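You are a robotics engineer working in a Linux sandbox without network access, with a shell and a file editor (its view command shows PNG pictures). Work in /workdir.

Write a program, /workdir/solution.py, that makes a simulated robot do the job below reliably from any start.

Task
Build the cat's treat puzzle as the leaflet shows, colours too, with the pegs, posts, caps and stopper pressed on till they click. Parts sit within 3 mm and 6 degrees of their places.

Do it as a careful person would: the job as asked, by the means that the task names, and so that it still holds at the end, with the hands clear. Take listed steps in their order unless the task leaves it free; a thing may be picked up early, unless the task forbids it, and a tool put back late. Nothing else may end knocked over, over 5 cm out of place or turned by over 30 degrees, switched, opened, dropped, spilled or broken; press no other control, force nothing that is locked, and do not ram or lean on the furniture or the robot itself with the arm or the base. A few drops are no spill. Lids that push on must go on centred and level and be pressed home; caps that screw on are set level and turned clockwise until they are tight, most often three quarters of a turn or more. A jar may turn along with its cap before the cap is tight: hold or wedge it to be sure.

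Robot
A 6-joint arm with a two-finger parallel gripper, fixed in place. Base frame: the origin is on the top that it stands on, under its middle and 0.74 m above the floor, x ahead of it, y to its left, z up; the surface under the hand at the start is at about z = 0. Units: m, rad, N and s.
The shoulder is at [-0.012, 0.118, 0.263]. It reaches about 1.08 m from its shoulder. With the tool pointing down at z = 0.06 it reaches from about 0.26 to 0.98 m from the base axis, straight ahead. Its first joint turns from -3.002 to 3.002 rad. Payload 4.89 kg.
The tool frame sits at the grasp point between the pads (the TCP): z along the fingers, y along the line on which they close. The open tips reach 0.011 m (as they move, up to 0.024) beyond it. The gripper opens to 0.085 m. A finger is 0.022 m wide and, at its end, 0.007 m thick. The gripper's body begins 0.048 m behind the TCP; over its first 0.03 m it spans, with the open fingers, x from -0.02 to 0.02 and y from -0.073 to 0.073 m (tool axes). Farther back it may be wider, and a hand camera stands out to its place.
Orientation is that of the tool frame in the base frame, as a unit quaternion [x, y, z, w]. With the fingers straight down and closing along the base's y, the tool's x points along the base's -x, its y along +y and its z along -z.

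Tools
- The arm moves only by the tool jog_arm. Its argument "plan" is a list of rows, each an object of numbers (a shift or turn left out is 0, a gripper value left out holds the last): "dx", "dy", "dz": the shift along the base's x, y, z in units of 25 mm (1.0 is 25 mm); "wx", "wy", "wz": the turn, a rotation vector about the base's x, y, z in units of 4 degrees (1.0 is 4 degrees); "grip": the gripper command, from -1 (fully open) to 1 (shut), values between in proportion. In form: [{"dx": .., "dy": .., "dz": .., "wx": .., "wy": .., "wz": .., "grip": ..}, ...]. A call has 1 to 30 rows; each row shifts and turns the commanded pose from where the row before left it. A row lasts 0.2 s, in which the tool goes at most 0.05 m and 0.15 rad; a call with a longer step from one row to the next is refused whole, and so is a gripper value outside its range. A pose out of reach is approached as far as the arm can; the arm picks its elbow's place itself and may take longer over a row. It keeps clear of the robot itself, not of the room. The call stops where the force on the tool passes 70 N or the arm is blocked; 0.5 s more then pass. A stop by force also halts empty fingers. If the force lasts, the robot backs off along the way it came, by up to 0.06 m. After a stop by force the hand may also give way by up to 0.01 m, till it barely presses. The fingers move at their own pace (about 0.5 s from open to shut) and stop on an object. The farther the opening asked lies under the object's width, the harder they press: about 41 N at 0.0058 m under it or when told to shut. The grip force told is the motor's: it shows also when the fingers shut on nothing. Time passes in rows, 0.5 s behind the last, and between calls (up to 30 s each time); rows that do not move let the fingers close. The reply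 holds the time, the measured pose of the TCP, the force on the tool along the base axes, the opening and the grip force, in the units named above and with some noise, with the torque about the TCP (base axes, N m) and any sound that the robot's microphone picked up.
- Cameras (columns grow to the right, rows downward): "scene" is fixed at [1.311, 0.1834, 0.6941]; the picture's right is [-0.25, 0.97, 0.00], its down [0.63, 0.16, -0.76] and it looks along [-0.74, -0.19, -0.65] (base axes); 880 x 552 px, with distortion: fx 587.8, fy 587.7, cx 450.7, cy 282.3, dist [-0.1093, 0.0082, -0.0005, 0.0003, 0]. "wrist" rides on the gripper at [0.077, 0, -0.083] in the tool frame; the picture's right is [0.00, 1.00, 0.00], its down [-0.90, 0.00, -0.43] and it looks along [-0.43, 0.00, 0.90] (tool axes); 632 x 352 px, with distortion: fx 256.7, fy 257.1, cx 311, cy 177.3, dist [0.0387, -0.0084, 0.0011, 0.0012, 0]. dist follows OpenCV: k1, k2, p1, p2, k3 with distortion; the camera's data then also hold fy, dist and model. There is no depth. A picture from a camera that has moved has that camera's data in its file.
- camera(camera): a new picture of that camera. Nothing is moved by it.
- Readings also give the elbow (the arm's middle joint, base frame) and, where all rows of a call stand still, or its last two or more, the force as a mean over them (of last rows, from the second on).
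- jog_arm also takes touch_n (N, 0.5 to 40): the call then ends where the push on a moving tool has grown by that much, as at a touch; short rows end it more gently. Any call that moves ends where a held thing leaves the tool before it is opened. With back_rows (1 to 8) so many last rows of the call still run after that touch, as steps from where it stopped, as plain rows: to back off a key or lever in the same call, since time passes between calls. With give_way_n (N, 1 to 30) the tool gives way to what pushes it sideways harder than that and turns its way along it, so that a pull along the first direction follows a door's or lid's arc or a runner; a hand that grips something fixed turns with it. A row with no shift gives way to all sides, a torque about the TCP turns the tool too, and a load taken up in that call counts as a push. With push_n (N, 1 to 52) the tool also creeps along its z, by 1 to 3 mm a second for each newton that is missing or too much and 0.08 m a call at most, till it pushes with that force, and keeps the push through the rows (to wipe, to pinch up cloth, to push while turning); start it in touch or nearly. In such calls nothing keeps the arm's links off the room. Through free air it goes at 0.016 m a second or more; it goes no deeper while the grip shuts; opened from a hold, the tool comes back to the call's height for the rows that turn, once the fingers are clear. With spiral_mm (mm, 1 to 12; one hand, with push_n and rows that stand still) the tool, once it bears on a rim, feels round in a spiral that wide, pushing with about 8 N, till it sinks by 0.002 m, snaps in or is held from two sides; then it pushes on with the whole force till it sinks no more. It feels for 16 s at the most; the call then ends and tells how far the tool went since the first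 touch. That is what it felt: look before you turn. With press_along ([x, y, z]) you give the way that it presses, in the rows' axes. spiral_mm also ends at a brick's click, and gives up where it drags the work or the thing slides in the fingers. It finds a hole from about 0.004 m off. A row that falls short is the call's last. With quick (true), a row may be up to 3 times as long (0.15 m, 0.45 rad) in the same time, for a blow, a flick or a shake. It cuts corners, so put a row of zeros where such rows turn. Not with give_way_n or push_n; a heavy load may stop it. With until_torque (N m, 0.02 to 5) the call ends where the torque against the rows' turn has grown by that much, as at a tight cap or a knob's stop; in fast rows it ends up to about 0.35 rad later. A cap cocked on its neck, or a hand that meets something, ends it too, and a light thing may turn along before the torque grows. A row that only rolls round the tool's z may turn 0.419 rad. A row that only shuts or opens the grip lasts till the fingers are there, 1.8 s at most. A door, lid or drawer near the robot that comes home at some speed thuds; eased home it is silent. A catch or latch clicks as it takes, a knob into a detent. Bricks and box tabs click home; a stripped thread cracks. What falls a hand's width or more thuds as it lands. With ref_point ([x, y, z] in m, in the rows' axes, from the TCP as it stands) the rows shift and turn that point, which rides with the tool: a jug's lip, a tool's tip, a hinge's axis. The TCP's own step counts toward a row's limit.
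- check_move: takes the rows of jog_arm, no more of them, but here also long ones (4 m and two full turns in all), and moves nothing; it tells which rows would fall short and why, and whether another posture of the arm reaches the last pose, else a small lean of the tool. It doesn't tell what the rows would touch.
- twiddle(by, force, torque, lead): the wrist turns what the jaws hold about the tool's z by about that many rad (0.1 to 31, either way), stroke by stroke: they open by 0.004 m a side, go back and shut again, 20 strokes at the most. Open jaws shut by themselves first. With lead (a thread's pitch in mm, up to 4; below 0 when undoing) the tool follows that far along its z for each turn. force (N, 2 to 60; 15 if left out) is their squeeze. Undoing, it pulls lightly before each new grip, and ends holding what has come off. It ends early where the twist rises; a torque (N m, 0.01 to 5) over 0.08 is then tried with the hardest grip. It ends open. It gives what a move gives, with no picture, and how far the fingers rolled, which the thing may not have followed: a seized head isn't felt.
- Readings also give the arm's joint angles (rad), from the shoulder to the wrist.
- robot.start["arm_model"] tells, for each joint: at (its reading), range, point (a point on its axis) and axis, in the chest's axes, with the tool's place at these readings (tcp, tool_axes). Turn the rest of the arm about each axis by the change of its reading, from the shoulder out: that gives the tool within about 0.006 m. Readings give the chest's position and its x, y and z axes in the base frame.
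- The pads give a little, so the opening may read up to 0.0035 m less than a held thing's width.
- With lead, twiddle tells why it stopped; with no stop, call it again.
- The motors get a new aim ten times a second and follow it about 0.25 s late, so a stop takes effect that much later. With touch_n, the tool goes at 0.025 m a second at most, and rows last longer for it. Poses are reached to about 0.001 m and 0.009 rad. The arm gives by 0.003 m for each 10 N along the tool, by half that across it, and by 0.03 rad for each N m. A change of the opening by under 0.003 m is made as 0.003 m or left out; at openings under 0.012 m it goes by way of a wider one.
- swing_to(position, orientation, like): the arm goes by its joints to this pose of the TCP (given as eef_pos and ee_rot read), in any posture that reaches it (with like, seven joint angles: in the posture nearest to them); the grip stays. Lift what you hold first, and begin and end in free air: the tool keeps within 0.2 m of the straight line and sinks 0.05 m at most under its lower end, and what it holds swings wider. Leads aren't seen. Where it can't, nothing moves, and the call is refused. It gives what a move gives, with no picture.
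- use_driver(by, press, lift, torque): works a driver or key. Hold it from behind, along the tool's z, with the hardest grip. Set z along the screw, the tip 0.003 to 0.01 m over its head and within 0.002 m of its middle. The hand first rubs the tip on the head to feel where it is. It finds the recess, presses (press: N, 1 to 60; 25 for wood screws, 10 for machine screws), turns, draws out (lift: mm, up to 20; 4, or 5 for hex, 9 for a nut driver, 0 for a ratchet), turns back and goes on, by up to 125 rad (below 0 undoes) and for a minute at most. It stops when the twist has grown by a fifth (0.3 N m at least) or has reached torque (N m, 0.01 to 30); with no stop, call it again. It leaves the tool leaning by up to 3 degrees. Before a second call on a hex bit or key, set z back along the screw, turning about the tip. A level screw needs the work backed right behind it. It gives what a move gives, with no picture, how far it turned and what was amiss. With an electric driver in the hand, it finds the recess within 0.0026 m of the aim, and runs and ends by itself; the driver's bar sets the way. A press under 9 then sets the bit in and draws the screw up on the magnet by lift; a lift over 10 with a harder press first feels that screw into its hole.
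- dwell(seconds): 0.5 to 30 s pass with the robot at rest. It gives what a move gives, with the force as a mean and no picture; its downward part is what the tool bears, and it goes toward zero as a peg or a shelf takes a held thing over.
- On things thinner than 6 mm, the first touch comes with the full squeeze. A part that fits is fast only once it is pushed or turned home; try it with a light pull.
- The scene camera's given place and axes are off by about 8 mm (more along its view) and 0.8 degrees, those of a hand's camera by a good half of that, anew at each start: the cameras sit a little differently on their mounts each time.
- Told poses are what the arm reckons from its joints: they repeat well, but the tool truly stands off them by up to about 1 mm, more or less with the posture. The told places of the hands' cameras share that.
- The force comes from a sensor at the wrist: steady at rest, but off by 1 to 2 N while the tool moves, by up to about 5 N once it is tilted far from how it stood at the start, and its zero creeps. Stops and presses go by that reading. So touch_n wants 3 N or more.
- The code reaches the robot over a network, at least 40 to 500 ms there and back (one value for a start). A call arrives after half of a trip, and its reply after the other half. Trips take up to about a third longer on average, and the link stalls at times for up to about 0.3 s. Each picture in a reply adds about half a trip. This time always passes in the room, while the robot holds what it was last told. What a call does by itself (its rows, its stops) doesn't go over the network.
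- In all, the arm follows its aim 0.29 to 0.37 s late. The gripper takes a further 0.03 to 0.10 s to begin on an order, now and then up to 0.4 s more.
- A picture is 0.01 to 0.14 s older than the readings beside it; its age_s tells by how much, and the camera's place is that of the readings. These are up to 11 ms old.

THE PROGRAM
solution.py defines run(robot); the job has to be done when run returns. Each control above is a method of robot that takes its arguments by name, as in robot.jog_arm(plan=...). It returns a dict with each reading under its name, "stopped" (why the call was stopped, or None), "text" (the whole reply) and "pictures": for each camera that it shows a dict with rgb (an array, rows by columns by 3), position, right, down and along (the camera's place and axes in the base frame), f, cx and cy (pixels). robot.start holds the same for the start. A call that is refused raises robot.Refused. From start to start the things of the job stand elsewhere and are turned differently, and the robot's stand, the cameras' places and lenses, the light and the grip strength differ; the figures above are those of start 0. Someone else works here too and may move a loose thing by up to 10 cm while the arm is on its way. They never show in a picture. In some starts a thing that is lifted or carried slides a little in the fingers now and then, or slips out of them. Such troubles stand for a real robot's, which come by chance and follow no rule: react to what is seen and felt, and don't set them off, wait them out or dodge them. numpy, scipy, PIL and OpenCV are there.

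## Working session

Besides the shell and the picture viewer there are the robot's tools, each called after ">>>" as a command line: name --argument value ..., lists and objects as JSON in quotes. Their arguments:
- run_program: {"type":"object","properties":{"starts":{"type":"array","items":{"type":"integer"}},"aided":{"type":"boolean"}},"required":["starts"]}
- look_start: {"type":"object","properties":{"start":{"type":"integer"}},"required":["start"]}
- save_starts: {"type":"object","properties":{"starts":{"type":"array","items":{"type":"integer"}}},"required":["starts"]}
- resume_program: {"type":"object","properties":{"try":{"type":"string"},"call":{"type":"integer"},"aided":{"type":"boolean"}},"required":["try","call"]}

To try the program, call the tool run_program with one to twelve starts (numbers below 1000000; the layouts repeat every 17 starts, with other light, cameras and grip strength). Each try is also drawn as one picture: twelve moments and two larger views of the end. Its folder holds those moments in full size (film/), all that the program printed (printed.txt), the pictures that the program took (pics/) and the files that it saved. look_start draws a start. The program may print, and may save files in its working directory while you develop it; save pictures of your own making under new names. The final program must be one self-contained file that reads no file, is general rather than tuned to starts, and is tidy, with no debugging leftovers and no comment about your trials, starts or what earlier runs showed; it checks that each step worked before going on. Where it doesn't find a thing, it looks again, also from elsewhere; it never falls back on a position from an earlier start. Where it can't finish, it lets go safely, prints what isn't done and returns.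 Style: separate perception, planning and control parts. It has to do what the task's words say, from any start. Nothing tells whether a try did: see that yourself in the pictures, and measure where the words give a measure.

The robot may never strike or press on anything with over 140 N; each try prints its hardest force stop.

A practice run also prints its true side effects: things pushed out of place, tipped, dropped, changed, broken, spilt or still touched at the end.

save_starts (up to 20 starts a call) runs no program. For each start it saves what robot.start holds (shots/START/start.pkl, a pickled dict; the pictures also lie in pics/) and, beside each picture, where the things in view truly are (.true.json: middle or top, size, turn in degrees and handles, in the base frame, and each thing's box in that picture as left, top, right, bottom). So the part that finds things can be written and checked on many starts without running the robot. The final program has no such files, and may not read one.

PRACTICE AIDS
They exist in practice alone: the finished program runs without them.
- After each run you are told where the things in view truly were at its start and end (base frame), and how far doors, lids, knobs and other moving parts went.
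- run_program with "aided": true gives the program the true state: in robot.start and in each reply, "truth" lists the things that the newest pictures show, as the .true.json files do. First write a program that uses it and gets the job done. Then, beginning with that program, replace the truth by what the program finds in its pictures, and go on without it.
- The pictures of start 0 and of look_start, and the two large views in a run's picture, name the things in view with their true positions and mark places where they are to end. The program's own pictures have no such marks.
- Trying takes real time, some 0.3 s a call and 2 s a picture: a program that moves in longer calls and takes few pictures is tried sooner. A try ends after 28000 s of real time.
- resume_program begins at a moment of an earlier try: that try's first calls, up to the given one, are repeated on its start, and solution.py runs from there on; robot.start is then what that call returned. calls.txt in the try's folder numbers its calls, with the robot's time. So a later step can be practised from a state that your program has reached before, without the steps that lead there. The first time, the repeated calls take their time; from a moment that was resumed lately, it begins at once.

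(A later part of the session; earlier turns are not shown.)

>>> run_program --starts '[3,9,17,21,37,111,19,32,29]' --aided true

```text
start 3: the program ran to its end; ended at 2111 s after 1233 calls; force stops 0; side effects: none; picture: runs/020_start3/film.png
truly, at the start (base frame, m): cat puzzle board middle [0.492, -0.448, 0.011], turned 1.0 degrees; treat cup middle [0.103, -0.441, 0.035], turned 4.0 degrees; red cup cover middle [0.172, -0.277, 0.013], turned 83.0 degrees; treat cup middle [0.169, -0.527, 0.035], turned 36.0 degrees; yellow cup cover middle [0.245, -0.377, 0.031], turned 0.0 degrees; treat cup middle [0.245, -0.46, 0.035], turned 0.0 degrees; blue cup cover middle [0.078, -0.609, 0.031], turned 98.0 degrees; wavy fence middle [0.796, -0.602, 0.026], turned 1.0 degrees; wavy fence middle [0.795, -0.552, 0.026], turned 1.0 degrees; treat tube middle [0.848, -0.484, 0.05], turned 1.0 degrees; tall peg middle [0.283, -0.628, 0.008], turned -53.0 degrees; short peg middle [0.112, -0.533, 0.026], turned 0.0 degrees; tall peg middle [0.186, -0.637, 0.008], turned -80.0 degrees; short peg middle [0.09, -0.318, 0.009], turned -115.0 degrees; tall peg middle [0.232, -0.533, 0.036], turned 0.0 degrees; short peg middle [0.232, -0.587, 0.026], turned 0.0 degrees
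truly, at the end (base frame, m): cat puzzle board middle [0.492, -0.448, 0.011], turned 1.0 degrees; treat cup middle [0.496, -0.385, 0.027], turned 111.0 degrees; red cup cover middle [0.364, -0.388, 0.05], turned 77.0 degrees; treat cup middle [0.43, -0.387, 0.027], turned 98.0 degrees; yellow cup cover middle [0.43, -0.386, 0.05], turned 40.0 degrees; treat cup middle [0.364, -0.387, 0.027], turned 29.0 degrees; blue cup cover middle [0.496, -0.385, 0.05], turned 119.0 degrees; wavy fence middle [0.571, -0.473, 0.03], turned 1.0 degrees; wavy fence middle [0.571, -0.525, 0.03], turned 1.0 degrees; treat tube middle [0.597, -0.391, 0.069], turned 1.0 degrees; tall peg middle [0.401, -0.525, 0.04], turned 151.0 degrees; short peg middle [0.401, -0.471, 0.03], turned 49.0 degrees; tall peg middle [0.354, -0.472, 0.04], turned 152.0 degrees; short peg middle [0.09, -0.318, 0.009], turned -115.0 degrees; tall peg middle [0.447, -0.47, 0.04], turned -12.0 degrees; short peg middle [0.355, -0.525, 0.03], turned -26.0 degrees
not done: the short peg at (-46, -76) mm on the board
leaflet 1 mm 0 deg
calls 1233 real 3283s waited 3032s began 02:25:37

start 9: the program ran to its end; ended at 2111 s after 1062 calls; force stops 0; side effects: none; picture: runs/020_start9/film.png
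truly, at the start (base frame, m): cat puzzle board middle [0.482, -0.387, 0.011], turned 0.0 degrees; treat cup middle [0.081, -0.491, 0.035], turned 133.0 degrees; red cup cover middle [0.164, -0.229, 0.013], turned -5.0 degrees; treat cup middle [0.171, -0.406, 0.035], turned 2.0 degrees; yellow cup cover middle [0.23, -0.309, 0.031], turned 54.0 degrees; treat cup middle [0.244, -0.403, 0.035], turned 2.0 degrees; blue cup cover middle [0.102, -0.309, 0.031], turned 124.0 degrees; wavy fence middle [0.783, -0.553, 0.026], turned -2.0 degrees; wavy fence middle [0.784, -0.503, 0.026], turned -2.0 degrees; treat tube middle [0.855, -0.438, 0.05], turned 97.0 degrees; tall peg middle [0.24, -0.579, 0.008], turned -114.0 degrees; short peg middle [0.133, -0.578, 0.009], turned 168.0 degrees; tall peg middle [0.174, -0.479, 0.036], turned 2.0 degrees; short peg middle [0.176, -0.533, 0.026], turned 2.0 degrees; tall peg middle [0.234, -0.477, 0.036], turned 2.0 degrees; short peg middle [0.236, -0.531, 0.026], turned 2.0 degrees
truly, at the end (base frame, m): cat puzzle board middle [0.48, -0.386, 0.011], turned 0.0 degrees; treat cup middle [0.484, -0.324, 0.027], turned 107.0 degrees; red cup cover middle [0.351, -0.323, 0.05], turned 21.0 degrees; treat cup middle [0.418, -0.324, 0.027], turned 73.0 degrees; yellow cup cover middle [0.417, -0.323, 0.05], turned 88.0 degrees; treat cup middle [0.351, -0.324, 0.027], turned 1.0 degrees; blue cup cover middle [0.484, -0.323, 0.05], turned 134.0 degrees; wavy fence middle [0.558, -0.413, 0.03], turned 0.0 degrees; wavy fence middle [0.558, -0.465, 0.03], turned 0.0 degrees; treat tube middle [0.584, -0.331, 0.069], turned 1.0 degrees; tall peg middle [0.434, -0.408, 0.04], turned 164.0 degrees; short peg middle [0.434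, -0.462, 0.03], turned -152.0 degrees; tall peg middle [0.387, -0.462, 0.04], turned -4.0 degrees; short peg middle [0.388, -0.408, 0.03], turned 16.0 degrees; tall peg middle [0.342, -0.408, 0.04], turned 8.0 degrees; short peg middle [0.342, -0.462, 0.03], turned 24.0 degrees
the puzzle is built
leaflet 1 mm 0 deg
calls 1062 real 3367s waited 3106s began 02:25:35

start 17: the program ran to its end; ended at 1176 s after 665 calls; force stops 0; side effects: none; picture: runs/020_start17/film.png
truly, at the start (base frame, m): cat puzzle board middle [0.608, -0.071, 0.011], turned 45.0 degrees; treat cup middle [0.307, -0.33, 0.035], turned 46.0 degrees; red cup cover middle [0.262, -0.158, 0.013], turned 115.0 degrees; treat cup middle [0.346, -0.285, 0.035], turned 145.0 degrees; yellow cup cover middle [0.382, -0.088, 0.013], turned -140.0 degrees; treat cup middle [0.414, -0.208, 0.035], turned -72.0 degrees; blue cup cover middle [0.212, -0.21, 0.013], turned -176.0 degrees; wavy fence middle [0.902, 0.072, 0.026], turned 45.0 degrees; wavy fence middle [0.866, 0.107, 0.026], turned 45.0 degrees; treat tube middle [0.866, 0.209, 0.05], turned 31.0 degrees; tall peg middle [0.544, -0.36, 0.008], turned -70.0 degrees; short peg middle [0.369, -0.371, 0.026], turned 46.0 degrees; tall peg middle [0.41, -0.327, 0.036], turned 46.0 degrees; short peg middle [0.449, -0.365, 0.026], turned 46.0 degrees; tall peg middle [0.452, -0.284, 0.036], turned 46.0 degrees; short peg middle [0.491, -0.321, 0.026], turned 46.0 degrees
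truly, at the end (base frame, m): cat puzzle board middle [0.608, -0.07, 0.011], turned 45.0 degrees; treat cup middle [0.568, -0.023, 0.027], turned 31.0 degrees; red cup cover middle [0.474, -0.117, 0.05], turned 110.0 degrees; treat cup middle [0.521, -0.07, 0.027], turned -166.0 degrees; yellow cup cover middle [0.521, -0.07, 0.05], turned -112.0 degrees; treat cup middle [0.475, -0.117, 0.027], turned -73.0 degrees; blue cup cover middle [0.567, -0.023, 0.05], turned 180.0 degrees; wavy fence middle [0.682, -0.034, 0.03], turned 45.0 degrees; wavy fence middle [0.719, -0.07, 0.03], turned 45.0 degrees; treat tube middle [0.643, 0.043, 0.069], turned 45.0 degrees; tall peg middle [0.597, -0.189, 0.04], turned 0.0 degrees; short peg middle [0.63, -0.156, 0.03], turned 75.0 degrees; tall peg middle [0.591, -0.118, 0.04], turned 76.0 degrees; short peg middle [0.559, -0.15, 0.03], turned 51.0 degrees; tall peg middle [0.526, -0.183, 0.04], turned 64.0 degrees; short peg middle [0.564, -0.221, 0.03], turned 79.0 degrees
the puzzle is built
leaflet 42 mm 2 deg
calls 665 real 2163s waited 2022s began 02:25:36

start 21: the program ran to its end; ended at 1526 s after 863 calls; force stops 0; side effects: none; picture: runs/020_start21/film.png
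truly, at the start (base frame, m): cat puzzle board middle [0.583, -0.031, 0.011], turned 49.0 degrees; treat cup middle [0.211, -0.232, 0.017], turned 174.0 degrees; red cup cover middle [0.241, -0.156, 0.013], turned 78.0 degrees; treat cup middle [0.376, -0.274, 0.035], turned 45.0 degrees; yellow cup cover middle [0.369, -0.164, 0.031], turned 45.0 degrees; treat cup middle [0.428, -0.223, 0.035], turned 45.0 degrees; blue cup cover middle [0.266, -0.267, 0.031], turned 45.0 degrees; wavy fence middle [0.915, 0.086, 0.026], turned 46.0 degrees; wavy fence middle [0.879, 0.12, 0.026], turned 46.0 degrees; treat tube middle [0.985, 0.155, 0.05], turned -46.0 degrees; tall peg middle [0.424, -0.407, 0.036], turned 45.0 degrees; short peg middle [0.385, -0.368, 0.026], turned 45.0 degrees; tall peg middle [0.428, -0.326, 0.036], turned 45.0 degrees; short peg middle [0.43, -0.464, 0.009], turned 24.0 degrees; tall peg middle [0.47, -0.283, 0.036], turned 45.0 degrees; short peg middle [0.494, -0.393, 0.009], turned -43.0 degrees
truly, at the end (base frame, m): cat puzzle board middle [0.588, -0.034, 0.011], turned 51.0 degrees; treat cup middle [0.544, 0.009, 0.027], turned -63.0 degrees; red cup cover middle [0.458, -0.093, 0.05], turned 142.0 degrees; treat cup middle [0.459, -0.093, 0.027], turned 73.0 degrees; yellow cup cover middle [0.501, -0.042, 0.05], turned 49.0 degrees; treat cup middle [0.501, -0.042, 0.027], turned 89.0 degrees; blue cup cover middle [0.544, 0.009, 0.05], turned 75.0 degrees; wavy fence middle [0.658, 0.009, 0.03], turned 51.0 degrees; wavy fence middle [0.699, -0.023, 0.03], turned 50.0 degrees; treat tube middle [0.611, 0.082, 0.069], turned -129.0 degrees; tall peg middle [0.576, -0.083, 0.04], turned 36.0 degrees; short peg middle [0.547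, -0.119, 0.03], turned 51.0 degrees; tall peg middle [0.589, -0.153, 0.04], turned 103.0 degrees; short peg middle [0.618, -0.117, 0.03], turned -113.0 degrees; tall peg middle [0.518, -0.154, 0.04], turned 45.0 degrees; short peg middle [0.559, -0.189, 0.03], turned 56.0 degrees
the puzzle is built
leaflet 39 mm 18 deg
calls 863 real 2797s waited 2581s began 02:26:09

start 37: the program ran to its end; ended at 2164 s after 1253 calls; force stops 0; side effects: none; picture: runs/020_start37/film.png
truly, at the start (base frame, m): cat puzzle board middle [0.492, -0.448, 0.011], turned 1.0 degrees; treat cup middle [0.103, -0.441, 0.035], turned 4.0 degrees; red cup cover middle [0.172, -0.277, 0.013], turned 83.0 degrees; treat cup middle [0.169, -0.527, 0.035], turned 36.0 degrees; yellow cup cover middle [0.245, -0.377, 0.031], turned 0.0 degrees; treat cup middle [0.245, -0.46, 0.035], turned 0.0 degrees; blue cup cover middle [0.078, -0.609, 0.031], turned 98.0 degrees; wavy fence middle [0.796, -0.602, 0.026], turned 1.0 degrees; wavy fence middle [0.795, -0.552, 0.026], turned 1.0 degrees; treat tube middle [0.848, -0.484, 0.05], turned 1.0 degrees; tall peg middle [0.283, -0.628, 0.008], turned -53.0 degrees; short peg middle [0.112, -0.533, 0.026], turned 0.0 degrees; tall peg middle [0.186, -0.637, 0.008], turned -80.0 degrees; short peg middle [0.09, -0.318, 0.009], turned -115.0 degrees; tall peg middle [0.232, -0.533, 0.036], turned 0.0 degrees; short peg middle [0.232, -0.587, 0.026], turned 0.0 degrees
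truly, at the end (base frame, m): cat puzzle board middle [0.493, -0.448, 0.011], turned 1.0 degrees; treat cup middle [0.496, -0.386, 0.027], turned 119.0 degrees; red cup cover middle [0.364, -0.387, 0.05], turned 83.0 degrees; treat cup middle [0.43, -0.387, 0.027], turned 86.0 degrees; yellow cup cover middle [0.43, -0.387, 0.05], turned 10.0 degrees; treat cup middle [0.364, -0.388, 0.027], turned 33.0 degrees; blue cup cover middle [0.496, -0.385, 0.05], turned -148.0 degrees; wavy fence middle [0.57, -0.473, 0.03], turned 1.0 degrees; wavy fence middle [0.571, -0.525, 0.03], turned 1.0 degrees; treat tube middle [0.598, -0.39, 0.069], turned 1.0 degrees; tall peg middle [0.355, -0.471, 0.041], turned -30.0 degrees; short peg middle [0.448, -0.524, 0.03], turned 10.0 degrees; tall peg middle [0.402, -0.525, 0.04], turned -44.0 degrees; short peg middle [0.09, -0.318, 0.009], turned -115.0 degrees; tall peg middle [0.447, -0.47, 0.04], turned 13.0 degrees; short peg middle [0.355, -0.525, 0.03], turned 19.0 degrees
not done: the short peg at (-92, -22) mm on the board
leaflet 0 mm 0 deg
calls 1253 real 3098s waited 2860s began 02:26:36

start 111: the program ran to its end; ended at 2140 s after 1290 calls; force stops 0; side effects: none; picture: runs/020_start111/film.png
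truly, at the start (base frame, m): cat puzzle board middle [0.482, -0.387, 0.011], turned 0.0 degrees; treat cup middle [0.081, -0.491, 0.035], turned 133.0 degrees; red cup cover middle [0.164, -0.229, 0.013], turned -5.0 degrees; treat cup middle [0.171, -0.406, 0.035], turned 2.0 degrees; yellow cup cover middle [0.23, -0.309, 0.031], turned 54.0 degrees; treat cup middle [0.244, -0.403, 0.035], turned 2.0 degrees; blue cup cover middle [0.102, -0.309, 0.031], turned 124.0 degrees; wavy fence middle [0.783, -0.553, 0.026], turned -2.0 degrees; wavy fence middle [0.784, -0.503, 0.026], turned -2.0 degrees; treat tube middle [0.855, -0.438, 0.05], turned 97.0 degrees; tall peg middle [0.24, -0.579, 0.008], turned -114.0 degrees; short peg middle [0.133, -0.578, 0.009], turned 168.0 degrees; tall peg middle [0.174, -0.479, 0.036], turned 2.0 degrees; short peg middle [0.176, -0.533, 0.026], turned 2.0 degrees; tall peg middle [0.234, -0.477, 0.036], turned 2.0 degrees; short peg middle [0.236, -0.531, 0.026], turned 2.0 degrees
truly, at the end (base frame, m): cat puzzle board middle [0.482, -0.385, 0.011], turned -1.0 degrees; treat cup middle [0.487, -0.324, 0.027], turned 117.0 degrees; red cup cover middle [0.354, -0.322, 0.05], turned 60.0 degrees; treat cup middle [0.42, -0.323, 0.027], turned 46.0 degrees; yellow cup cover middle [0.421, -0.323, 0.05], turned 60.0 degrees; treat cup middle [0.354, -0.322, 0.027], turned 18.0 degrees; blue cup cover middle [0.487, -0.324, 0.05], turned 157.0 degrees; wavy fence middle [0.56, -0.412, 0.03], turned 0.0 degrees; wavy fence middle [0.559, -0.464, 0.03], turned -1.0 degrees; treat tube middle [0.588, -0.33, 0.069], turned 0.0 degrees; tall peg middle [0.435, -0.407, 0.04], turned -14.0 degrees; short peg middle [0.435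, -0.461, 0.03], turned 174.0 degrees; tall peg middle [0.389, -0.461, 0.04], turned 60.0 degrees; short peg middle [0.389, -0.406, 0.03], turned -1.0 degrees; tall peg middle [0.343, -0.406, 0.041], turned 3.0 degrees; short peg middle [0.343, -0.46, 0.03], turned 19.0 degrees
not done: the cap at (70, 56) mm on the board
leaflet 0 mm 0 deg
calls 1290 real 3299s waited 3013s began 02:26:16

start 19: the program ran to its end; ended at 2315 s after 1149 calls; force stops 0; side effects: none; picture: runs/020_start19/film.png
truly, at the start (base frame, m): cat puzzle board middle [0.492, -0.438, 0.011], turned 2.0 degrees; treat cup middle [0.099, -0.46, 0.035], turned 0.0 degrees; red cup cover middle [0.172, -0.377, 0.031], turned 0.0 degrees; treat cup middle [0.172, -0.46, 0.035], turned 0.0 degrees; yellow cup cover middle [0.245, -0.377, 0.031], turned 0.0 degrees; treat cup middle [0.245, -0.46, 0.035], turned 0.0 degrees; blue cup cover middle [0.105, -0.321, 0.021], turned -50.0 degrees; wavy fence middle [0.788, -0.587, 0.026], turned 0.0 degrees; wavy fence middle [0.788, -0.537, 0.026], turned 0.0 degrees; treat tube middle [0.883, -0.459, 0.05], turned 154.0 degrees; tall peg middle [0.112, -0.587, 0.036], turned 0.0 degrees; short peg middle [0.112, -0.533, 0.026], turned 0.0 degrees; tall peg middle [0.293, -0.597, 0.008], turned -169.0 degrees; short peg middle [0.162, -0.627, 0.009], turned 7.0 degrees; tall peg middle [0.232, -0.533, 0.036], turned 0.0 degrees; short peg middle [0.232, -0.587, 0.026], turned 0.0 degrees
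truly, at the end (base frame, m): cat puzzle board middle [0.492, -0.438, 0.011], turned 2.0 degrees; treat cup middle [0.494, -0.376, 0.027], turned 92.0 degrees; red cup cover middle [0.362, -0.38, 0.05], turned 58.0 degrees; treat cup middle [0.428, -0.378, 0.027], turned 76.0 degrees; yellow cup cover middle [0.428, -0.378, 0.05], turned 44.0 degrees; treat cup middle [0.362, -0.38, 0.027], turned 3.0 degrees; blue cup cover middle [0.494, -0.376, 0.05], turned -135.0 degrees; wavy fence middle [0.57, -0.463, 0.03], turned 2.0 degrees; wavy fence middle [0.572, -0.515, 0.03], turned 2.0 degrees; treat tube middle [0.883, -0.459, 0.05], turned 155.0 degrees; tall peg middle [0.402, -0.517, 0.04], turned 10.0 degrees; short peg middle [0.4, -0.463, 0.03], turned 2.0 degrees; tall peg middle [0.446, -0.462, 0.04], turned -32.0 degrees; short peg middle [0.448, -0.516, 0.03], turned 23.0 degrees; tall peg middle [0.354, -0.464, 0.04], turned -1.0 degrees; short peg middle [0.356, -0.518, 0.03], turned 21.0 degrees
not done: the post at (70, 56) mm on the board
not done: the tube at (105, 56) mm on the board
not done: the cap at (70, 56) mm on the board
not done: the cap at (140, 56) mm on the board
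not done: the stopper at (105, 56) mm on the board
leaflet 1 mm 0 deg
calls 1149 real 3502s waited 2964s began 02:26:10

start 32: the program ran to its end; ended at 3005 s after 1587 calls; force stops 0; side effects: none; picture: runs/020_start32/film.png
truly, at the start (base frame, m): cat puzzle board middle [0.608, -0.071, 0.011], turned 45.0 degrees; treat cup middle [0.335, -0.327, 0.035], turned -51.0 degrees; red cup cover middle [0.312, -0.218, 0.031], turned 46.0 degrees; treat cup middle [0.371, -0.276, 0.035], turned 46.0 degrees; yellow cup cover middle [0.363, -0.166, 0.031], turned 46.0 degrees; treat cup middle [0.432, -0.201, 0.035], turned -155.0 degrees; blue cup cover middle [0.26, -0.27, 0.031], turned 46.0 degrees; wavy fence middle [0.93, 0.074, 0.026], turned 44.0 degrees; wavy fence middle [0.895, 0.11, 0.026], turned 44.0 degrees; treat tube middle [0.874, 0.203, 0.05], turned 78.0 degrees; tall peg middle [0.42, -0.408, 0.036], turned 46.0 degrees; short peg middle [0.381, -0.37, 0.026], turned 46.0 degrees; tall peg middle [0.423, -0.327, 0.036], turned 46.0 degrees; short peg middle [0.553, -0.35, 0.009], turned -109.0 degrees; tall peg middle [0.526, -0.259, 0.008], turned 28.0 degrees; short peg middle [0.504, -0.322, 0.026], turned 46.0 degrees
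truly, at the end (base frame, m): cat puzzle board middle [0.608, -0.07, 0.011], turned 45.0 degrees; treat cup middle [0.521, -0.071, 0.027], turned -27.0 degrees; red cup cover middle [0.475, -0.118, 0.05], turned 95.0 degrees; treat cup middle [0.567, -0.024, 0.027], turned 179.0 degrees; yellow cup cover middle [0.521, -0.071, 0.05], turned 47.0 degrees; treat cup middle [0.474, -0.117, 0.027], turned -159.0 degrees; blue cup cover middle [0.567, -0.023, 0.05], turned 153.0 degrees; wavy fence middle [0.682, -0.033, 0.03], turned 45.0 degrees; wavy fence middle [0.719, -0.07, 0.03], turned 45.0 degrees; treat tube middle [0.643, 0.044, 0.069], turned 45.0 degrees; tall peg middle [0.591, -0.118, 0.04], turned 44.0 degrees; short peg middle [0.559, -0.151, 0.03], turned 45.0 degrees; tall peg middle [0.526, -0.183, 0.04], turned 43.0 degrees; short peg middle [0.629, -0.156, 0.03], turned 15.0 degrees; tall peg middle [0.597, -0.189, 0.04], turned -178.0 degrees; short peg middle [0.565, -0.222, 0.03], turned 43.0 degrees
not done: the cap at (70, 56) mm on the board
leaflet 1 mm 0 deg
calls 1587 real 4453s waited 3816s began 02:25:36

start 29: the program ran to its end; ended at 1547 s after 751 calls; force stops 0; side effects: none; picture: runs/020_start29/film.png
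truly, at the start (base frame, m): cat puzzle board middle [0.46, -0.428, 0.011], turned 88.0 degrees; treat cup middle [0.547, -0.761, 0.035], turned 66.0 degrees; red cup cover middle [0.305, -0.756, 0.013], turned 30.0 degrees; treat cup middle [0.426, -0.817, 0.035], turned 159.0 degrees; yellow cup cover middle [0.362, -0.672, 0.031], turned -178.0 degrees; treat cup middle [0.458, -0.679, 0.035], turned 91.0 degrees; blue cup cover middle [0.318, -0.833, 0.02], turned -81.0 degrees; wavy fence middle [0.607, -0.095, 0.026], turned 86.0 degrees; wavy fence middle [0.558, -0.091, 0.026], turned 86.0 degrees; treat tube middle [0.494, -0.032, 0.05], turned 86.0 degrees; tall peg middle [0.586, -0.811, 0.036], turned 91.0 degrees; short peg middle [0.532, -0.812, 0.026], turned 91.0 degrees; tall peg middle [0.629, -0.741, 0.008], turned 7.0 degrees; short peg middle [0.624, -0.667, 0.009], turned -179.0 degrees; tall peg middle [0.531, -0.692, 0.036], turned 91.0 degrees; short peg middle [0.633, -0.625, 0.009], turned -2.0 degrees
truly, at the end (base frame, m): cat puzzle board middle [0.461, -0.429, 0.011], turned 88.0 degrees; treat cup middle [0.397, -0.489, 0.027], turned 113.0 degrees; red cup cover middle [0.394, -0.555, 0.05], turned 65.0 degrees; treat cup middle [0.399, -0.423, 0.027], turned 150.0 degrees; yellow cup cover middle [0.397, -0.49, 0.05], turned -141.0 degrees; treat cup middle [0.395, -0.555, 0.027], turned 91.0 degrees; blue cup cover middle [0.399, -0.423, 0.05], turned 13.0 degrees; wavy fence middle [0.489, -0.351, 0.03], turned 89.0 degrees; wavy fence middle [0.541, -0.353, 0.03], turned 88.0 degrees; treat tube middle [0.408, -0.322, 0.069], turned 88.0 degrees; tall peg middle [0.481, -0.475, 0.04], turned 70.0 degrees; short peg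 middle [0.48, -0.521, 0.03], turned 53.0 degrees; tall peg middle [0.534, -0.523, 0.04], turned 29.0 degrees; short peg middle [0.535, -0.477, 0.031], turned -77.0 degrees; tall peg middle [0.478, -0.567, 0.04], turned 68.0 degrees; short peg middle [0.532, -0.569, 0.03], turned -122.0 degrees
the puzzle is built
leaflet 5 mm 1 deg
calls 751 real 2597s waited 2409s began 02:26:14
```

```bash
cd /workdir; grep -n "take short peg tilt 90" runs/020_start3/trace.txt | head -3; awk '/take short peg tilt 90/{f=1} f' runs/020_start3/trace.txt | cut -c1-130 | uniq -c -f1 | head -40; echo ======; grep -v "track\|refit\|carry\|no way" runs/020_start19/trace.txt | sed -n 8,62p | cut -c1-150
```

```text
240:[569]   take short peg tilt 90 [  89.51 -317.15    9.17]
258:[613]   take short peg tilt 90 [  89.24 -317.21    9.18]
275:[655]   take short peg tilt 90 [  89.43 -317.38    9.35]
      1 [569]   take short peg tilt 90 [  89.51 -317.15    9.17]
      1 [578]       track tray 0.89 222 [-0.21 -0.15 -0.08] -0.06
      1 [578]       refit tall peg 0.82 132 [ 0.28 -0.2  -0.05] tilt 0.0
      1 [578]   take tall peg tilt 0 [ 232.1  -532.91   35.91]
      1 [582]    pick w 18 open 34 cost 0.1 lean 0 to (-46, -22, 10)
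      1 [584]       hover 0.88 0.79 72 [-0.07  0.01  0.06] 9.7
      1 [587]       grip 16.7 [ 0.47 -0.15  1.07] [-1.03  0.2   0.17]
      1 [587]       carry 31 rows, foot [13. 35. 42. 42. 42. 42. 60. 50. 42. 42. 40.]
      1 [590]    seat (-46, -22, 10) cost 0.1 lean 0
      1 [591]       load 0.6 [-0.04 -0.09 -0.17] | swung 0.6 [-0.04 -0.11 -0.17] -0.3 75
      1 [591]       track board 0.79 119 [ 2.16 -0.28  0.26] 0.18
      1 [592]       aim error [0.53 0.19] [-0.19 -0.01 -0.19]
      1 [594]       touch 5.2 [ 0.1 -0.4  1.6] False
      1 [595]       push 13 5.0 [-1.25  2.63 11.28] False
      1 [596]       push 23 0.0 [-3.07  5.18 19.46] True
      1 [606]       no way: False
      1 [613]       track tray 0.81 180 [-0.08 -0.19  0.04] -0.19
      1 [613]       refit short peg 0.71 181 [-0.27 -0.07  0.01] tilt 90.0
      1 [613]   take short peg tilt 90 [  89.24 -317.21    9.18]
      1 [622]       track tray 0.89 162 [-0.43 -0.34  0.06] 0.18
      1 [622]       refit short peg 0.82 99 [-0.56 -0.18  0.15] tilt 0.0
      1 [622]   take short peg tilt 0 [ 231.7  -587.29   26.03]
      1 [626]    pick w 18 open 34 cost 1.0 lean 0 to (-138, -76, 10)
      1 [627]       hover 0.82 0.68 55 [-0.22  0.25  0.04] 1.3
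      1 [630]       grip 17.6 [-0.17  0.1   0.35] [-0.08 -0.56  0.55]
      1 [630]       carry 22 rows, foot [15. 33. 42. 42. 42. 42. 42. 42. 42. 42. 42.]
      1 [632]    seat (-138, -76, 10) cost 0.4 lean 0
      1 [635]       load 0.43 [-0.01  0.18  0.01] | swung 0.45 [0.   0.19 0.06] -1.3 56
      1 [635]       track board 0.76 105 [-0.95  0.1  -0.13] -0.05
      1 [635]       aim error [0.37 0.26] [-0.03 -0.13  0.02]
      1 [637]       touch 4.7 [0.5 0.5 2.3] False
      1 [638]       push 13 4.4 [-0.72  3.14 12.01] False
      1 [639]       push 23 -0.1 [-2.01  6.08 19.86] True
      1 [655]       track tray 0.8 238 [ 0.74  0.61 -0.15] 0.01
      1 [655]       refit short peg 0.73 174 [ 0.2  -0.17  0.16] tilt 90.0
      1 [655]   take short peg tilt 90 [  89.43 -317.38    9.35]
      1 [664]       track tray 0.86 137 [-0.97  0.24  0.11] 0.03
      1 [664]       refit short peg 0.79 96 [ 0.59  0.09 -0.09] tilt 0.0
      1 [664]   take short peg tilt 0 [ 111.36 -532.67   25.99]
      1 [669]    pick w 18 open 34 cost 1.4 lean 0 to (-46, -76, 10)
======
[42]    parts [('tall peg', 0.74, 93), ('blue cover', 0.74, 51)] missing ['short peg']
[47]   take post tilt 0 [ 718.78 -480.21   49.01]
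[51]    pick w 12 open 28 cost 1.0 lean 0 to (140, 56, 8)
[52]       hover 0.64 0.66 171 [-0.25  1.28  0.01] 1.0
[56]       grip 11.8 [ 0.02 -0.36 -1.31] [-0.4   0.23 -0.11]
[59]    seat (140, 56, 8) cost 0.0 lean 0
[60]       load 0.72 [ 0.69 -0.09  3.24] | swung 0.69 [ 0.34 -0.07  1.4 ] 1.0 133
[63]    seat (140, 56, 8) cost 0.0 lean 0
[64]       load 0.7 [-0.03  0.07 -0.2 ] | swung 0.71 [-0.04  0.07 -0.25] -0.2 132
[64]       aim error [ 0.3  -0.45] [-0.14  0.19 -0.05]
[66]       touch 1.0 [0.1 0.3 1.9] False
[67]       push 15 0.8 [-1.97  2.35 13.45] False
[68]       push 26 -0.3 [-5.63  6.1  24.8 ] True
[80]   take post tilt 0 [ 773.36 -478.76   49.16]
[85]    pick w 12 open 28 cost 0.2 lean 0 to (70, 56, 8)
[86]       hover 0.66 0.73 172 [ 0.22 -0.24 -0.07] 1.4
[89]       grip 11.8 [0.83 0.28 0.59] [-0.39  0.1  -0.06]
[92] setback: the way down was stopped (stopped in row 6: the held thing left the tool; the commanded pose is now the measured one)
[92] the post has slipped out
[102]    hunt post [ 0.56 -0.38  0.  ] []
[110]    hunt post [ 0.49 -0.44  0.  ] [(0.56, array([ 512.96, -553.64,   43.98]), 176)]
[116] setback: the post is not where it was
[124] setback: the post is not where it was
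[127]    board 0.86 [ 491.92 -437.98    0.24] 1.5674444634454832
[141]    tray 0.82 0.83 [-320.94  -28.47    0.12] 4
[149]    tray 0.81 0.83 [295.26 -44.39   0.22] 4
[149]    parts [('post', 0.58, 90), ('tall peg', 0.74, 93), ('short peg', 0.74, 90), ('blue cover', 0.74, 51)] missing []
[157] setback: the post is not where it was
[167]   take post tilt 90 [1007.83 -649.89   14.98]
[171] setback: no part can be taken as things lie
[180] setback: the post is not where it was
[190] setback: the post is not where it was
[193]    board 0.86 [ 492.1  -437.57    0.21] 1.5771905904769938
[205]    tray 0.87 0.86 [294.94 -44.81   0.1 ] 4
[216]    tray 0.78 0.82 [-321.05  -28.74    0.01] 4
[216]    parts [('tall peg', 0.76, 93), ('blue cover', 0.74, 51), ('post', 0.58, 55)] missing ['short peg']
[222] setback: the post is not where it was
[231]    hunt post [ 0.3  -0.68  0.  ] [(0.52, array([ 500.46, -672.49,   37.72]), 132)]
[241]   take cup tilt 0 [ 245.63 -459.49   35.08]
[245]    pick w 42 open 58 cost 1.4 lean 0 to (-128, 62, 10)
[246]       hover 0.75 0.69 169 [-0.12 -0.13  0.17] 2.4
[249]       grip 42.2 [-0.37  0.6   1.29] [-0.61 -0.58  0.62]
[252]    seat (-128, 62, 10) cost 0.4 lean 0
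[253]       load 0.68 [-0.13 -0.05 -0.62] | swung 0.69 [-0.15 -0.04 -0.7 ] -0.6 166
[253]       aim error [-0.02 -0.24] [-0.29 -0.17 -0.12]
[255]       touch 0.7 [-0.8 -0.7  0.9] False
[256]       push 15 0.5 [-2.17  2.61 12.91] False
[261]       verify cup 1 0.83 122 [-0.23 -0.34  0.2 ] 0.1
[269]   take cup tilt 0 [ 172.47 -459.74   35.05]
[274]    pick w 42 open 58 cost 1.2 lean 0 to (-62, 62, 10)
[275]       hover 0.76 0.72 170 [-0.1  -0.06 -0.05] 0.5
[278]       grip 42.2 [0.07 0.97 0.79] [ 0.04  0.   -0.75]
[281]    seat (-62, 62, 10) cost 1.2 lean 0
[284]       load 0.6 [ 0.03  0.43 -0.08] | swung 0.61 [-0.    0.43 -0.08] -1.0 164
[285]       aim error [-0.19  0.28] [0.09 0.35 0.07]
```

```bash
cd /workdir && cat dev/pics.py; sed -n '/\[89\]/,/\[116\]/p' runs/020_start19/trace.txt | cut -c1-150; OMP_NUM_THREADS=1 python dev/pics.py runs/020_start19 3 0.66 92-116
```

```text
exec(open('/workdir/dev/lib.py').read())
# usage: pics.py RUN cols scale call call ...   (a-b = all wrist pictures in that range)
L=load_log(sys.argv[1]);cols,k=int(sys.argv[2]),float(sys.argv[3]);ims=[]
for a in sys.argv[4:]:
    lo,hi=(a.split('-')*2)[:2]
    for i in range(int(lo),int(hi)+1):
        n,_,r=L[i]
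        if n=='camera' and isinstance(r,dict):
            for c,p in r['pictures'].items():
                if c=='wrist' or lo==hi:
                    ims.append(label(cv2.resize(cv2.imdecode(p['rgb'],1)[:,:,::-1],None,fx=k,fy=k,interpolation=cv2.INTER_AREA if k<1 else cv2.INTER_CUBIC),i))
grid(ims,cols);print(len(ims))
[89]       grip 11.8 [0.83 0.28 0.59] [-0.39  0.1  -0.06]
[92] setback: the way down was stopped (stopped in row 6: the held thing left the tool; the commanded pose is now the measured one)
[92] the post has slipped out
[102]       track board 0.78 1245 [-0.18 -0.49 -0.09] -0.08
[102]    hunt post [ 0.56 -0.38  0.  ] []
[110]       track board 0.75 1292 [-0.09 -0.12 -0.01] -0.01
[110]    hunt post [ 0.49 -0.44  0.  ] [(0.56, array([ 512.96, -553.64,   43.98]), 176)]
[116]       track board 0.76 562 [0.21 0.05 0.17] 0.11
11
```

View /workdir/dev/z.png

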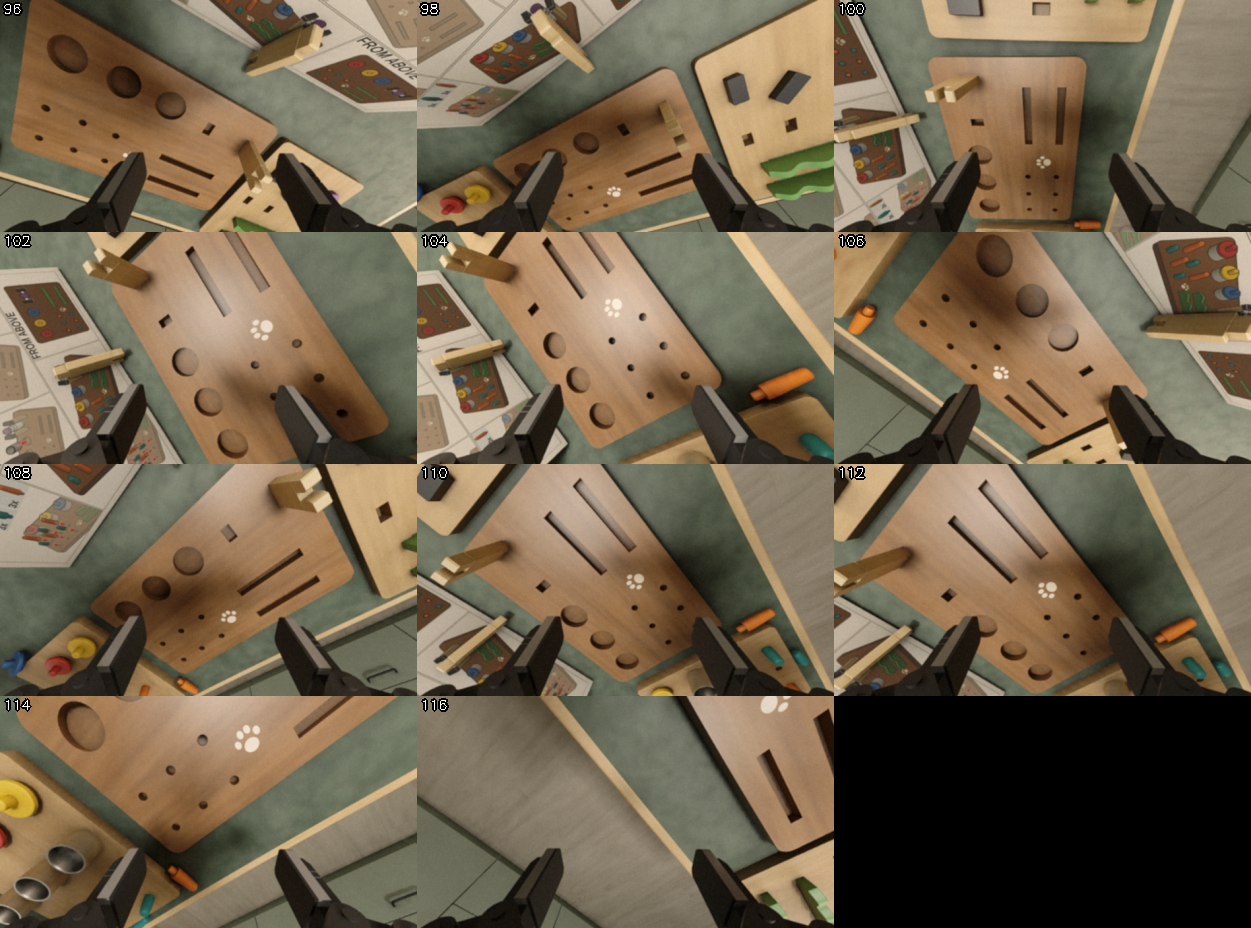

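```bash
cd /workdir && for s in 111 32 9; do echo "=== $s"; awk '/take cap|refit cap/{f=1} /take stopper/{if(f)exit} f' runs/020_start$s/trace.txt | grep -v "track\|carry\|no way\|aim err\|hover\| grip\|tray\|board" | cut -c1-118 | head -52; done
```

```text
=== 111
[141]       refit cap 0.69 197 [ 0.33 -1.1  -0.02] tilt 90.0
[141]   take cap tilt 90 [ 663.26 -400.38    9.4 ]
[149]       refit cap 0.85 121 [-0.26 -0.76  0.14] tilt 0.0
[149]   take cap tilt 0 [ 774.41 -357.13   24.57]
[153]    pick w 37 open 53 cost 3.1 lean 0 to (140, 56, 90)
[160]    seat (140, 56, 90) cost 1.1 lean 0
[162]       load 0.66 [ 0.09 -0.12  0.4 ] | swung 0.65 [ 0.08 -0.12  0.39] -0.1 72
[165]       touch 1.2 [0.  0.6 0.9] False
[166]       push 16 1.0 [-2.8   3.7  14.94] False
[167]       push 29 0.7 [-6.06  5.93 27.67] False
[168]       push 37 -1.5 [-8.44  7.4  34.29] True
[182]       refit cap 0.64 211 [-0.14 -0.53  0.05] tilt 90.0
[182]   take cap tilt 90 [ 663.13 -400.91    9.45]
[191]       refit fence 0.83 258 [-0.1  -0.34  0.2 ] tilt 0.0
[191]   take fence tilt 0 [ 784.9  -504.48   25.82]
[198]    pick w 12 open 28 cost 0.7 lean 0 to None
[206]    park [ 749.81 -361.07   37.89] tilt 0 cost 1.0 lean 0
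[208]       load 0.66 [ 0.23 -0.4   1.27] | swung 0.7 [ 1.02 -0.37  3.65] 1.1 96
[210]       down [ 0.13  0.14 -0.95] [ 0.1 -0.4  2.9]
[221]       refit cap 0.67 206 [-0.61  0.56  0.  ] tilt 90.0
[221]   take cap tilt 90 [ 662.52 -400.35    9.45]
[229]       refit fence 0.69 327 [0.32 0.24 0.12] tilt 0.0
[229]   take fence tilt 0 [ 749.77 -360.81   37.96]
[236]    pick w 12 open 28 cost 0.1 lean 0 to None
[244]    park [ 816.97 -452.82   38.  ] tilt 0 cost 1.0 lean 0
[245]       load 0.72 [0.2  0.12 0.88] | swung 0.73 [0.24 0.12 1.05] -0.4 100
[247]       down [ 0.52 -0.84 -0.7 ] [-0.2 -0.4  1.1]
[258]       refit cap 0.65 191 [-0.07 -0.07 -0.09] tilt 90.0
[258]   take cap tilt 90 [ 663.22 -399.87    9.42]
[262] setback: no part can be taken as things lie
[269]       refit cap 0.7 238 [-0.3  -0.66  0.01] tilt 90.0
[269]   take cap tilt 90 [ 662.92 -400.52    9.43]
[273] setback: no part can be taken as things lie
[280]       refit cap 0.66 201 [ 0.26  0.83 -0.06] tilt 90.0
[280]   take cap tilt 90 [ 663.17 -399.69    9.37]
[284] setback: no part can be taken as things lie
[310]    parts [('cap', 0.75, 90), ('short peg', 0.73, 90), ('tall peg', 0.52, 93)] missing []
[316]       refit cap 0.69 212 [ 0.19 -0.1   0.01] tilt 90.0
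[316]   take cap tilt 90 [ 663.16 -400.06    9.47]
[320] setback: no part can be taken as things lie
[328]       refit cap 0.66 235 [-0.41 -0.   -0.03] tilt 90.0
[328]   take cap tilt 90 [ 662.75 -400.06    9.44]
[333] setback: no part can be taken as things lie
[340]       refit cap 0.68 256 [-0.04  0.05 -0.04] tilt 90.0
[340]   take cap tilt 90 [ 662.71 -400.01    9.41]
[344] setback: no part can be taken as things lie
[351]       refit cap 0.74 230 [ 0.01 -0.12  0.03] tilt 90.0
[351]   take cap tilt 90 [ 662.72 -400.14    9.44]
[355] setback: no part can be taken as things lie
[382]    parts [('cap', 0.67, 90), ('short peg', 0.77, 90)] missing ['tall peg']
[388]       refit cap 0.72 260 [ 0.29 -0.25 -0.07] tilt 90.0
[388]   take cap tilt 90 [ 663.27 -399.9     9.38]
=== 32
[137]       refit cap 0.65 257 [ 0.31  0.83 -2.82] tilt 164.5
[137]   take cap tilt 164 [687.78 122.47   3.47]
[145]       refit cap 0.78 135 [ 0.93 -0.6   0.09] tilt 0.0
[145]   take cap tilt 0 [782.79 205.09  24.83]
[149]    pick w 37 open 53 cost 3.2 lean 0 to (140, 56, 90)
[159]    seat (140, 56, 90) cost 1.1 lean 0
[161]       load 0.67 [-0.01 -0.12 -0.15] | swung 0.66 [-0.01 -0.1  -0.21] 0.3 72
[163]       touch 8.5 [-0.8  0.2  0.6] False
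[164]       SPIRAL [-0.25  0.3   1.62] [-1.41  0.21  7.29] False  it sank and bears again, or is h
[165]       push 14 1.4 [-3.83 -0.07 12.76] False
[166]       push 25 0.5 [-8.04 -0.05 22.89] True
[179]       refit cap 0.8 292 [-0.37 -0.33  2.83] tilt 180.0
[179]   take cap tilt 180 [687.42 122.14   6.3 ]
[187]    pick w 19 open 29 cost 20.7 lean 30 to None
[199]    park [809.69 155.82  36.6 ] tilt 90 cost 16.3 lean 60
[201]       load 0.6 [-0.85 -0.08  0.19] | swung 0.61 [-0.92 -0.07  0.21] -0.4 102
[203]       down [-0.33 -0.11 -0.64] [0.3 0.3 1.1]
[214]       refit cap 0.6 265 [-0.61  0.34  0.64] tilt 90.0
[214]   take cap tilt 90 [808.76 156.04  36.61]
[218]    pick w 19 open 35 cost 10.8 lean 40 to (70, 56, 90)
[229]    seat (70, 56, 90) cost 2.3 lean 50
[230]       load 0.58 [-0.27  0.01  0.07] | swung 0.64 [ 0.88 -0.05 -2.79] 21.2 70
[233]       touch 8.4 [ 0.2 -0.2  1.2] False
[234]       SPIRAL [ 3.13 -2.77 -3.44] [ 0.7  -0.85  7.63] False  it sank and bears again, or is h
[235]       push 14 0.2 [-1.55  0.21 10.46] False
[236]       push 24 -0.2 [-2.62  0.87 20.64] False
[237]       push 31 -7.1 [ 0.55 -1.73 22.85] False
[241]       verify cap 1 0.2 70 [ 0.02 -0.02  0.  ] 0.0
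[249]       verify again 0.2 199 [ 1.05 -2.45  6.38] 4.5
[258]    hunt cap [0.62 0.02 0.  ] []
[267]    hunt cap [ 0.61 -0.07  0.  ] [(0.61, array([ 742.54, -194.38,   13.52]), 75)]
[273]       refit cap 0.27 250 [ 0.77 -1.21 -0.  ] tilt 80.4
[273] setback: the cap is not where it was
[282]    hunt cap [ 0.74 -0.19  0.  ] []
[290]    hunt cap [ 0.79 -0.25  0.  ] []
[299]    hunt cap [ 0.61 -0.07  0.  ] [(0.46, array([ 662.21, -262.35,   14.34]), 46)]
[305]       refit cap 0.14 236 [ 0.38  1.34 -0.28] tilt 65.4
[314]    hunt cap [ 0.98 -0.07  0.  ] [(0.48, array([1154.22, -107.6 ,   11.62]), 138)]
[323]       refit cap 0.0 296 [-5.81 -2.93  0.04] tilt 137.9
[331]    hunt cap [ 0.61 -0.44  0.  ] []
[339]    hunt cap [0.79 0.12 0.  ] [(0.55, array([993.95,  57.05,  11.03]), 76)]
[346]       refit cap 0.3 239 [-0.27  3.26  6.95] tilt 85.4
[346] setback: the cap is not where it was
[369]    parts [('tall peg', 0.82, 93), ('short peg', 0.72, 90), ('cap', 0.57, 43)] missing []
[377]       refit cap 0.29 232 [-3.2   1.26  5.91] tilt 51.4
[377] setback: the cap is not where it was
[383]       no view: there is no clear way for the arm
[386]    hunt cap [1.07 0.14 0.  ] [(0.42, array([1136.33,  211.32,   19.73]), 61)]
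[395]       refit cap 0.33 250 [-2.37  1.66 -2.13] tilt 50.8
[403]    hunt cap [0.97 0.3  0.  ] []
[412]    hunt cap [ 0.98 -0.07  0.  ] [(0.42, array([ 827.14, -114.  ,    7.78]), 83)]
[418]       refit cap 0.29 221 [-0.68  2.34  1.86] tilt 77.0
=== 9
[142]       refit cap 0.67 219 [-0.45  0.33 -0.07] tilt 90.0
[142]   take cap tilt 90 [ 663.3  -398.52    9.41]
[150]    pick w 37 open 53 cost 10.2 lean 50 to None
[162]    park [ 836.5  -432.53   27.97] tilt 25 cost 1.5 lean 15
[164]       load 0.51 [0.52 0.06 1.35] | swung 0.62 [2.96 0.01 1.15] 16.4 59
[166]       down [ 0.1  -0.12 -0.29] [ 0.  -0.4  1. ]
[179]       refit cap 0.79 290 [ 0.81  0.57 -3.97] tilt 180.0
[179]   take cap tilt 180 [ 837.44 -432.06   23.7 ]
[186]    pick w 37 open 53 cost 13.9 lean 35 to None
[201]    park [ 728.06 -378.87   27.07] tilt 90 cost 10.0 lean 55
[204]       load 0.58 [-1.13 -0.06  0.31] | swung 0.61 [ 0.75  0.02 -0.66] 40.7 104
[206]       down [-0.24 -1.25 -0.88] [-0.1 -0.1  0.8]
[217]       refit cap 0.79 216 [-0.77  0.59  0.69] tilt 90.0
[217]   take cap tilt 90 [ 727.07 -379.54   26.86]
[221]    pick w 37 open 53 cost 6.7 lean 30 to (70, 56, 90)
[231]    seat (70, 56, 90) cost 2.2 lean 60
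[234]       load 0.65 [8.62 0.01 5.16] | swung 0.65 [8.62 0.01 5.16] 0.1 95
[235]    seat (70, 56, 90) cost 2.1 lean 60
[238]       load 0.65 [ 0.42 -0.02  0.24] | swung 0.65 [ 0.42 -0.02  0.25] 0.6 95
[241]       touch -1.4 [-0.2  0.   0.8] False
[242]       push 14 -1.4 [ 0.    0.92 12.38] False
[243]       push 26 -1.4 [ 0.47  1.73 23.12] False
[244]       push 33 -1.3 [ 0.84  1.69 30.46] False
[249]       verify cap 1 0.12 72 [-0.02  0.03 -0.04] 0.0
[257]       verify again 0.17 196 [-1.23  2.87  1.18] 8.7
[266]    hunt cap [ 0.55 -0.33  0.  ] [(0.52, array([ 366.16, -202.56,   17.85]), 63)]
[273]       refit cap 0.31 128 [-0.25  0.47 -2.93] tilt 66.4
[281]       refit cap 0.33 153 [ 0.4  -1.69  1.56] tilt 20.2
[281] setback: the cap is not where it was
[286]       refit cap 0.85 128 [ 0.1  -0.7   0.37] tilt 0.0
[286]   take cap tilt 0 [ 773.91 -355.52   24.6 ]
[290]    pick w 37 open 53 cost 3.2 lean 0 to (140, 56, 90)
[299]    seat (140, 56, 90) cost 1.1 lean 0
[300]       load 0.67 [0.11 0.14 0.43] | swung 0.67 [0.29 0.13 0.18] 0.9 72
[302]       touch 7.8 [-0.1 -0.2  0. ] False
[303]       SPIRAL [ 0.34 -0.67  1.3 ] [-0.71  0.32  6.12] False  it sank and bears again, or is h
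[304]       push 14 0.9 [-2.47  1.66 12.23] False
[305]       push 26 -0.3 [-5.68  4.5  22.86] True
[319]       refit cap 0.22 133 [ 3.    0.24 -2.26] tilt 45.4
[319]   take cap tilt 88 [ 451.8  -140.75   13.17]
[325] setback: no part can be taken as things lie
[333]       refit cap 0.38 107 [-1.95  0.98  2.39] tilt 1.7
[333] setback: the cap is not where it was
[340]       refit cap 0.28 234 [-2.03 -4.28  0.03] tilt 90.0
[340] setback: the cap is not where it was
[367]    parts [('cap', 0.81, 180), ('short peg', 0.77, 90), ('tall peg', 0.48, 93)] missing []
[373]       refit cap 0.76 298 [-0.6   0.6  -0.24] tilt 180.0
[373]   take cap tilt 180 [ 614.89 -236.89    6.03]
[383]    pick w 37 open 53 cost 19.6 lean 0 to None
[392]    park [ 738.1  -378.91   23.53] tilt 180 cost 23.5 lean 0
[393]       load 0.6 [0.14 0.19 0.56] | swung 0.6 [0.13 0.19 0.54] -0.3 104
[395]       down [-0.55  0.1  -0.38] [-0.1 -0.1  0.9]
```

```bash
cd /workdir && OMP_NUM_THREADS=1 python dev/pics.py runs/020_start32 3 0.66 230-258
```

```text
9
```

View /workdir/dev/z.png

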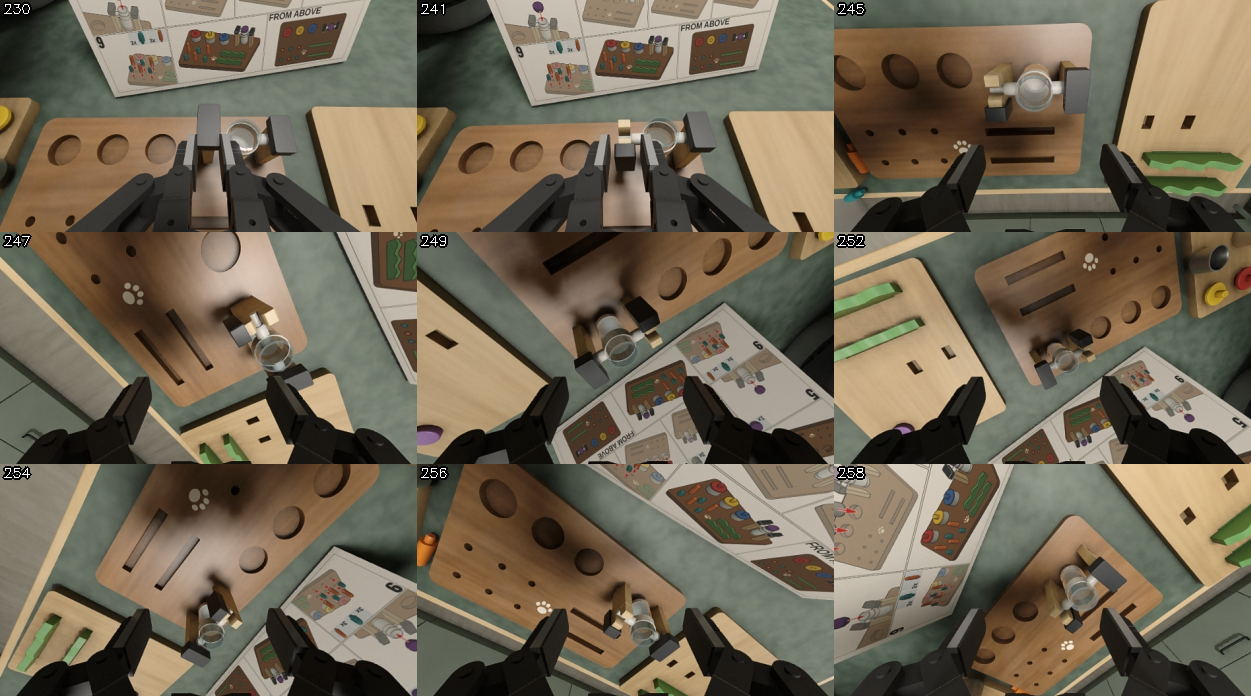

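```bash
cd /workdir && export OMP_NUM_THREADS=1; (python dev/capture.py runs/020_start3 dev/src_020 720 > /tmp/c3.txt 2>&1 &) ; python dev/capture.py runs/020_start111 dev/src_020 275; python dev/capture.py runs/020_start9 dev/src_020 260;  python dev/capture.py runs/020_start32 dev/src_020 262; sleep 20; cat /tmp/c3.txt
```

```text
end 275 jog_arm
runs/020_start111 6 caps, count 275
end 260 camera
runs/020_start9 7 caps, count 260
end 262 camera
runs/020_start32 6 caps, count 262
end 720 camera
runs/020_start3 19 caps, count 720
```

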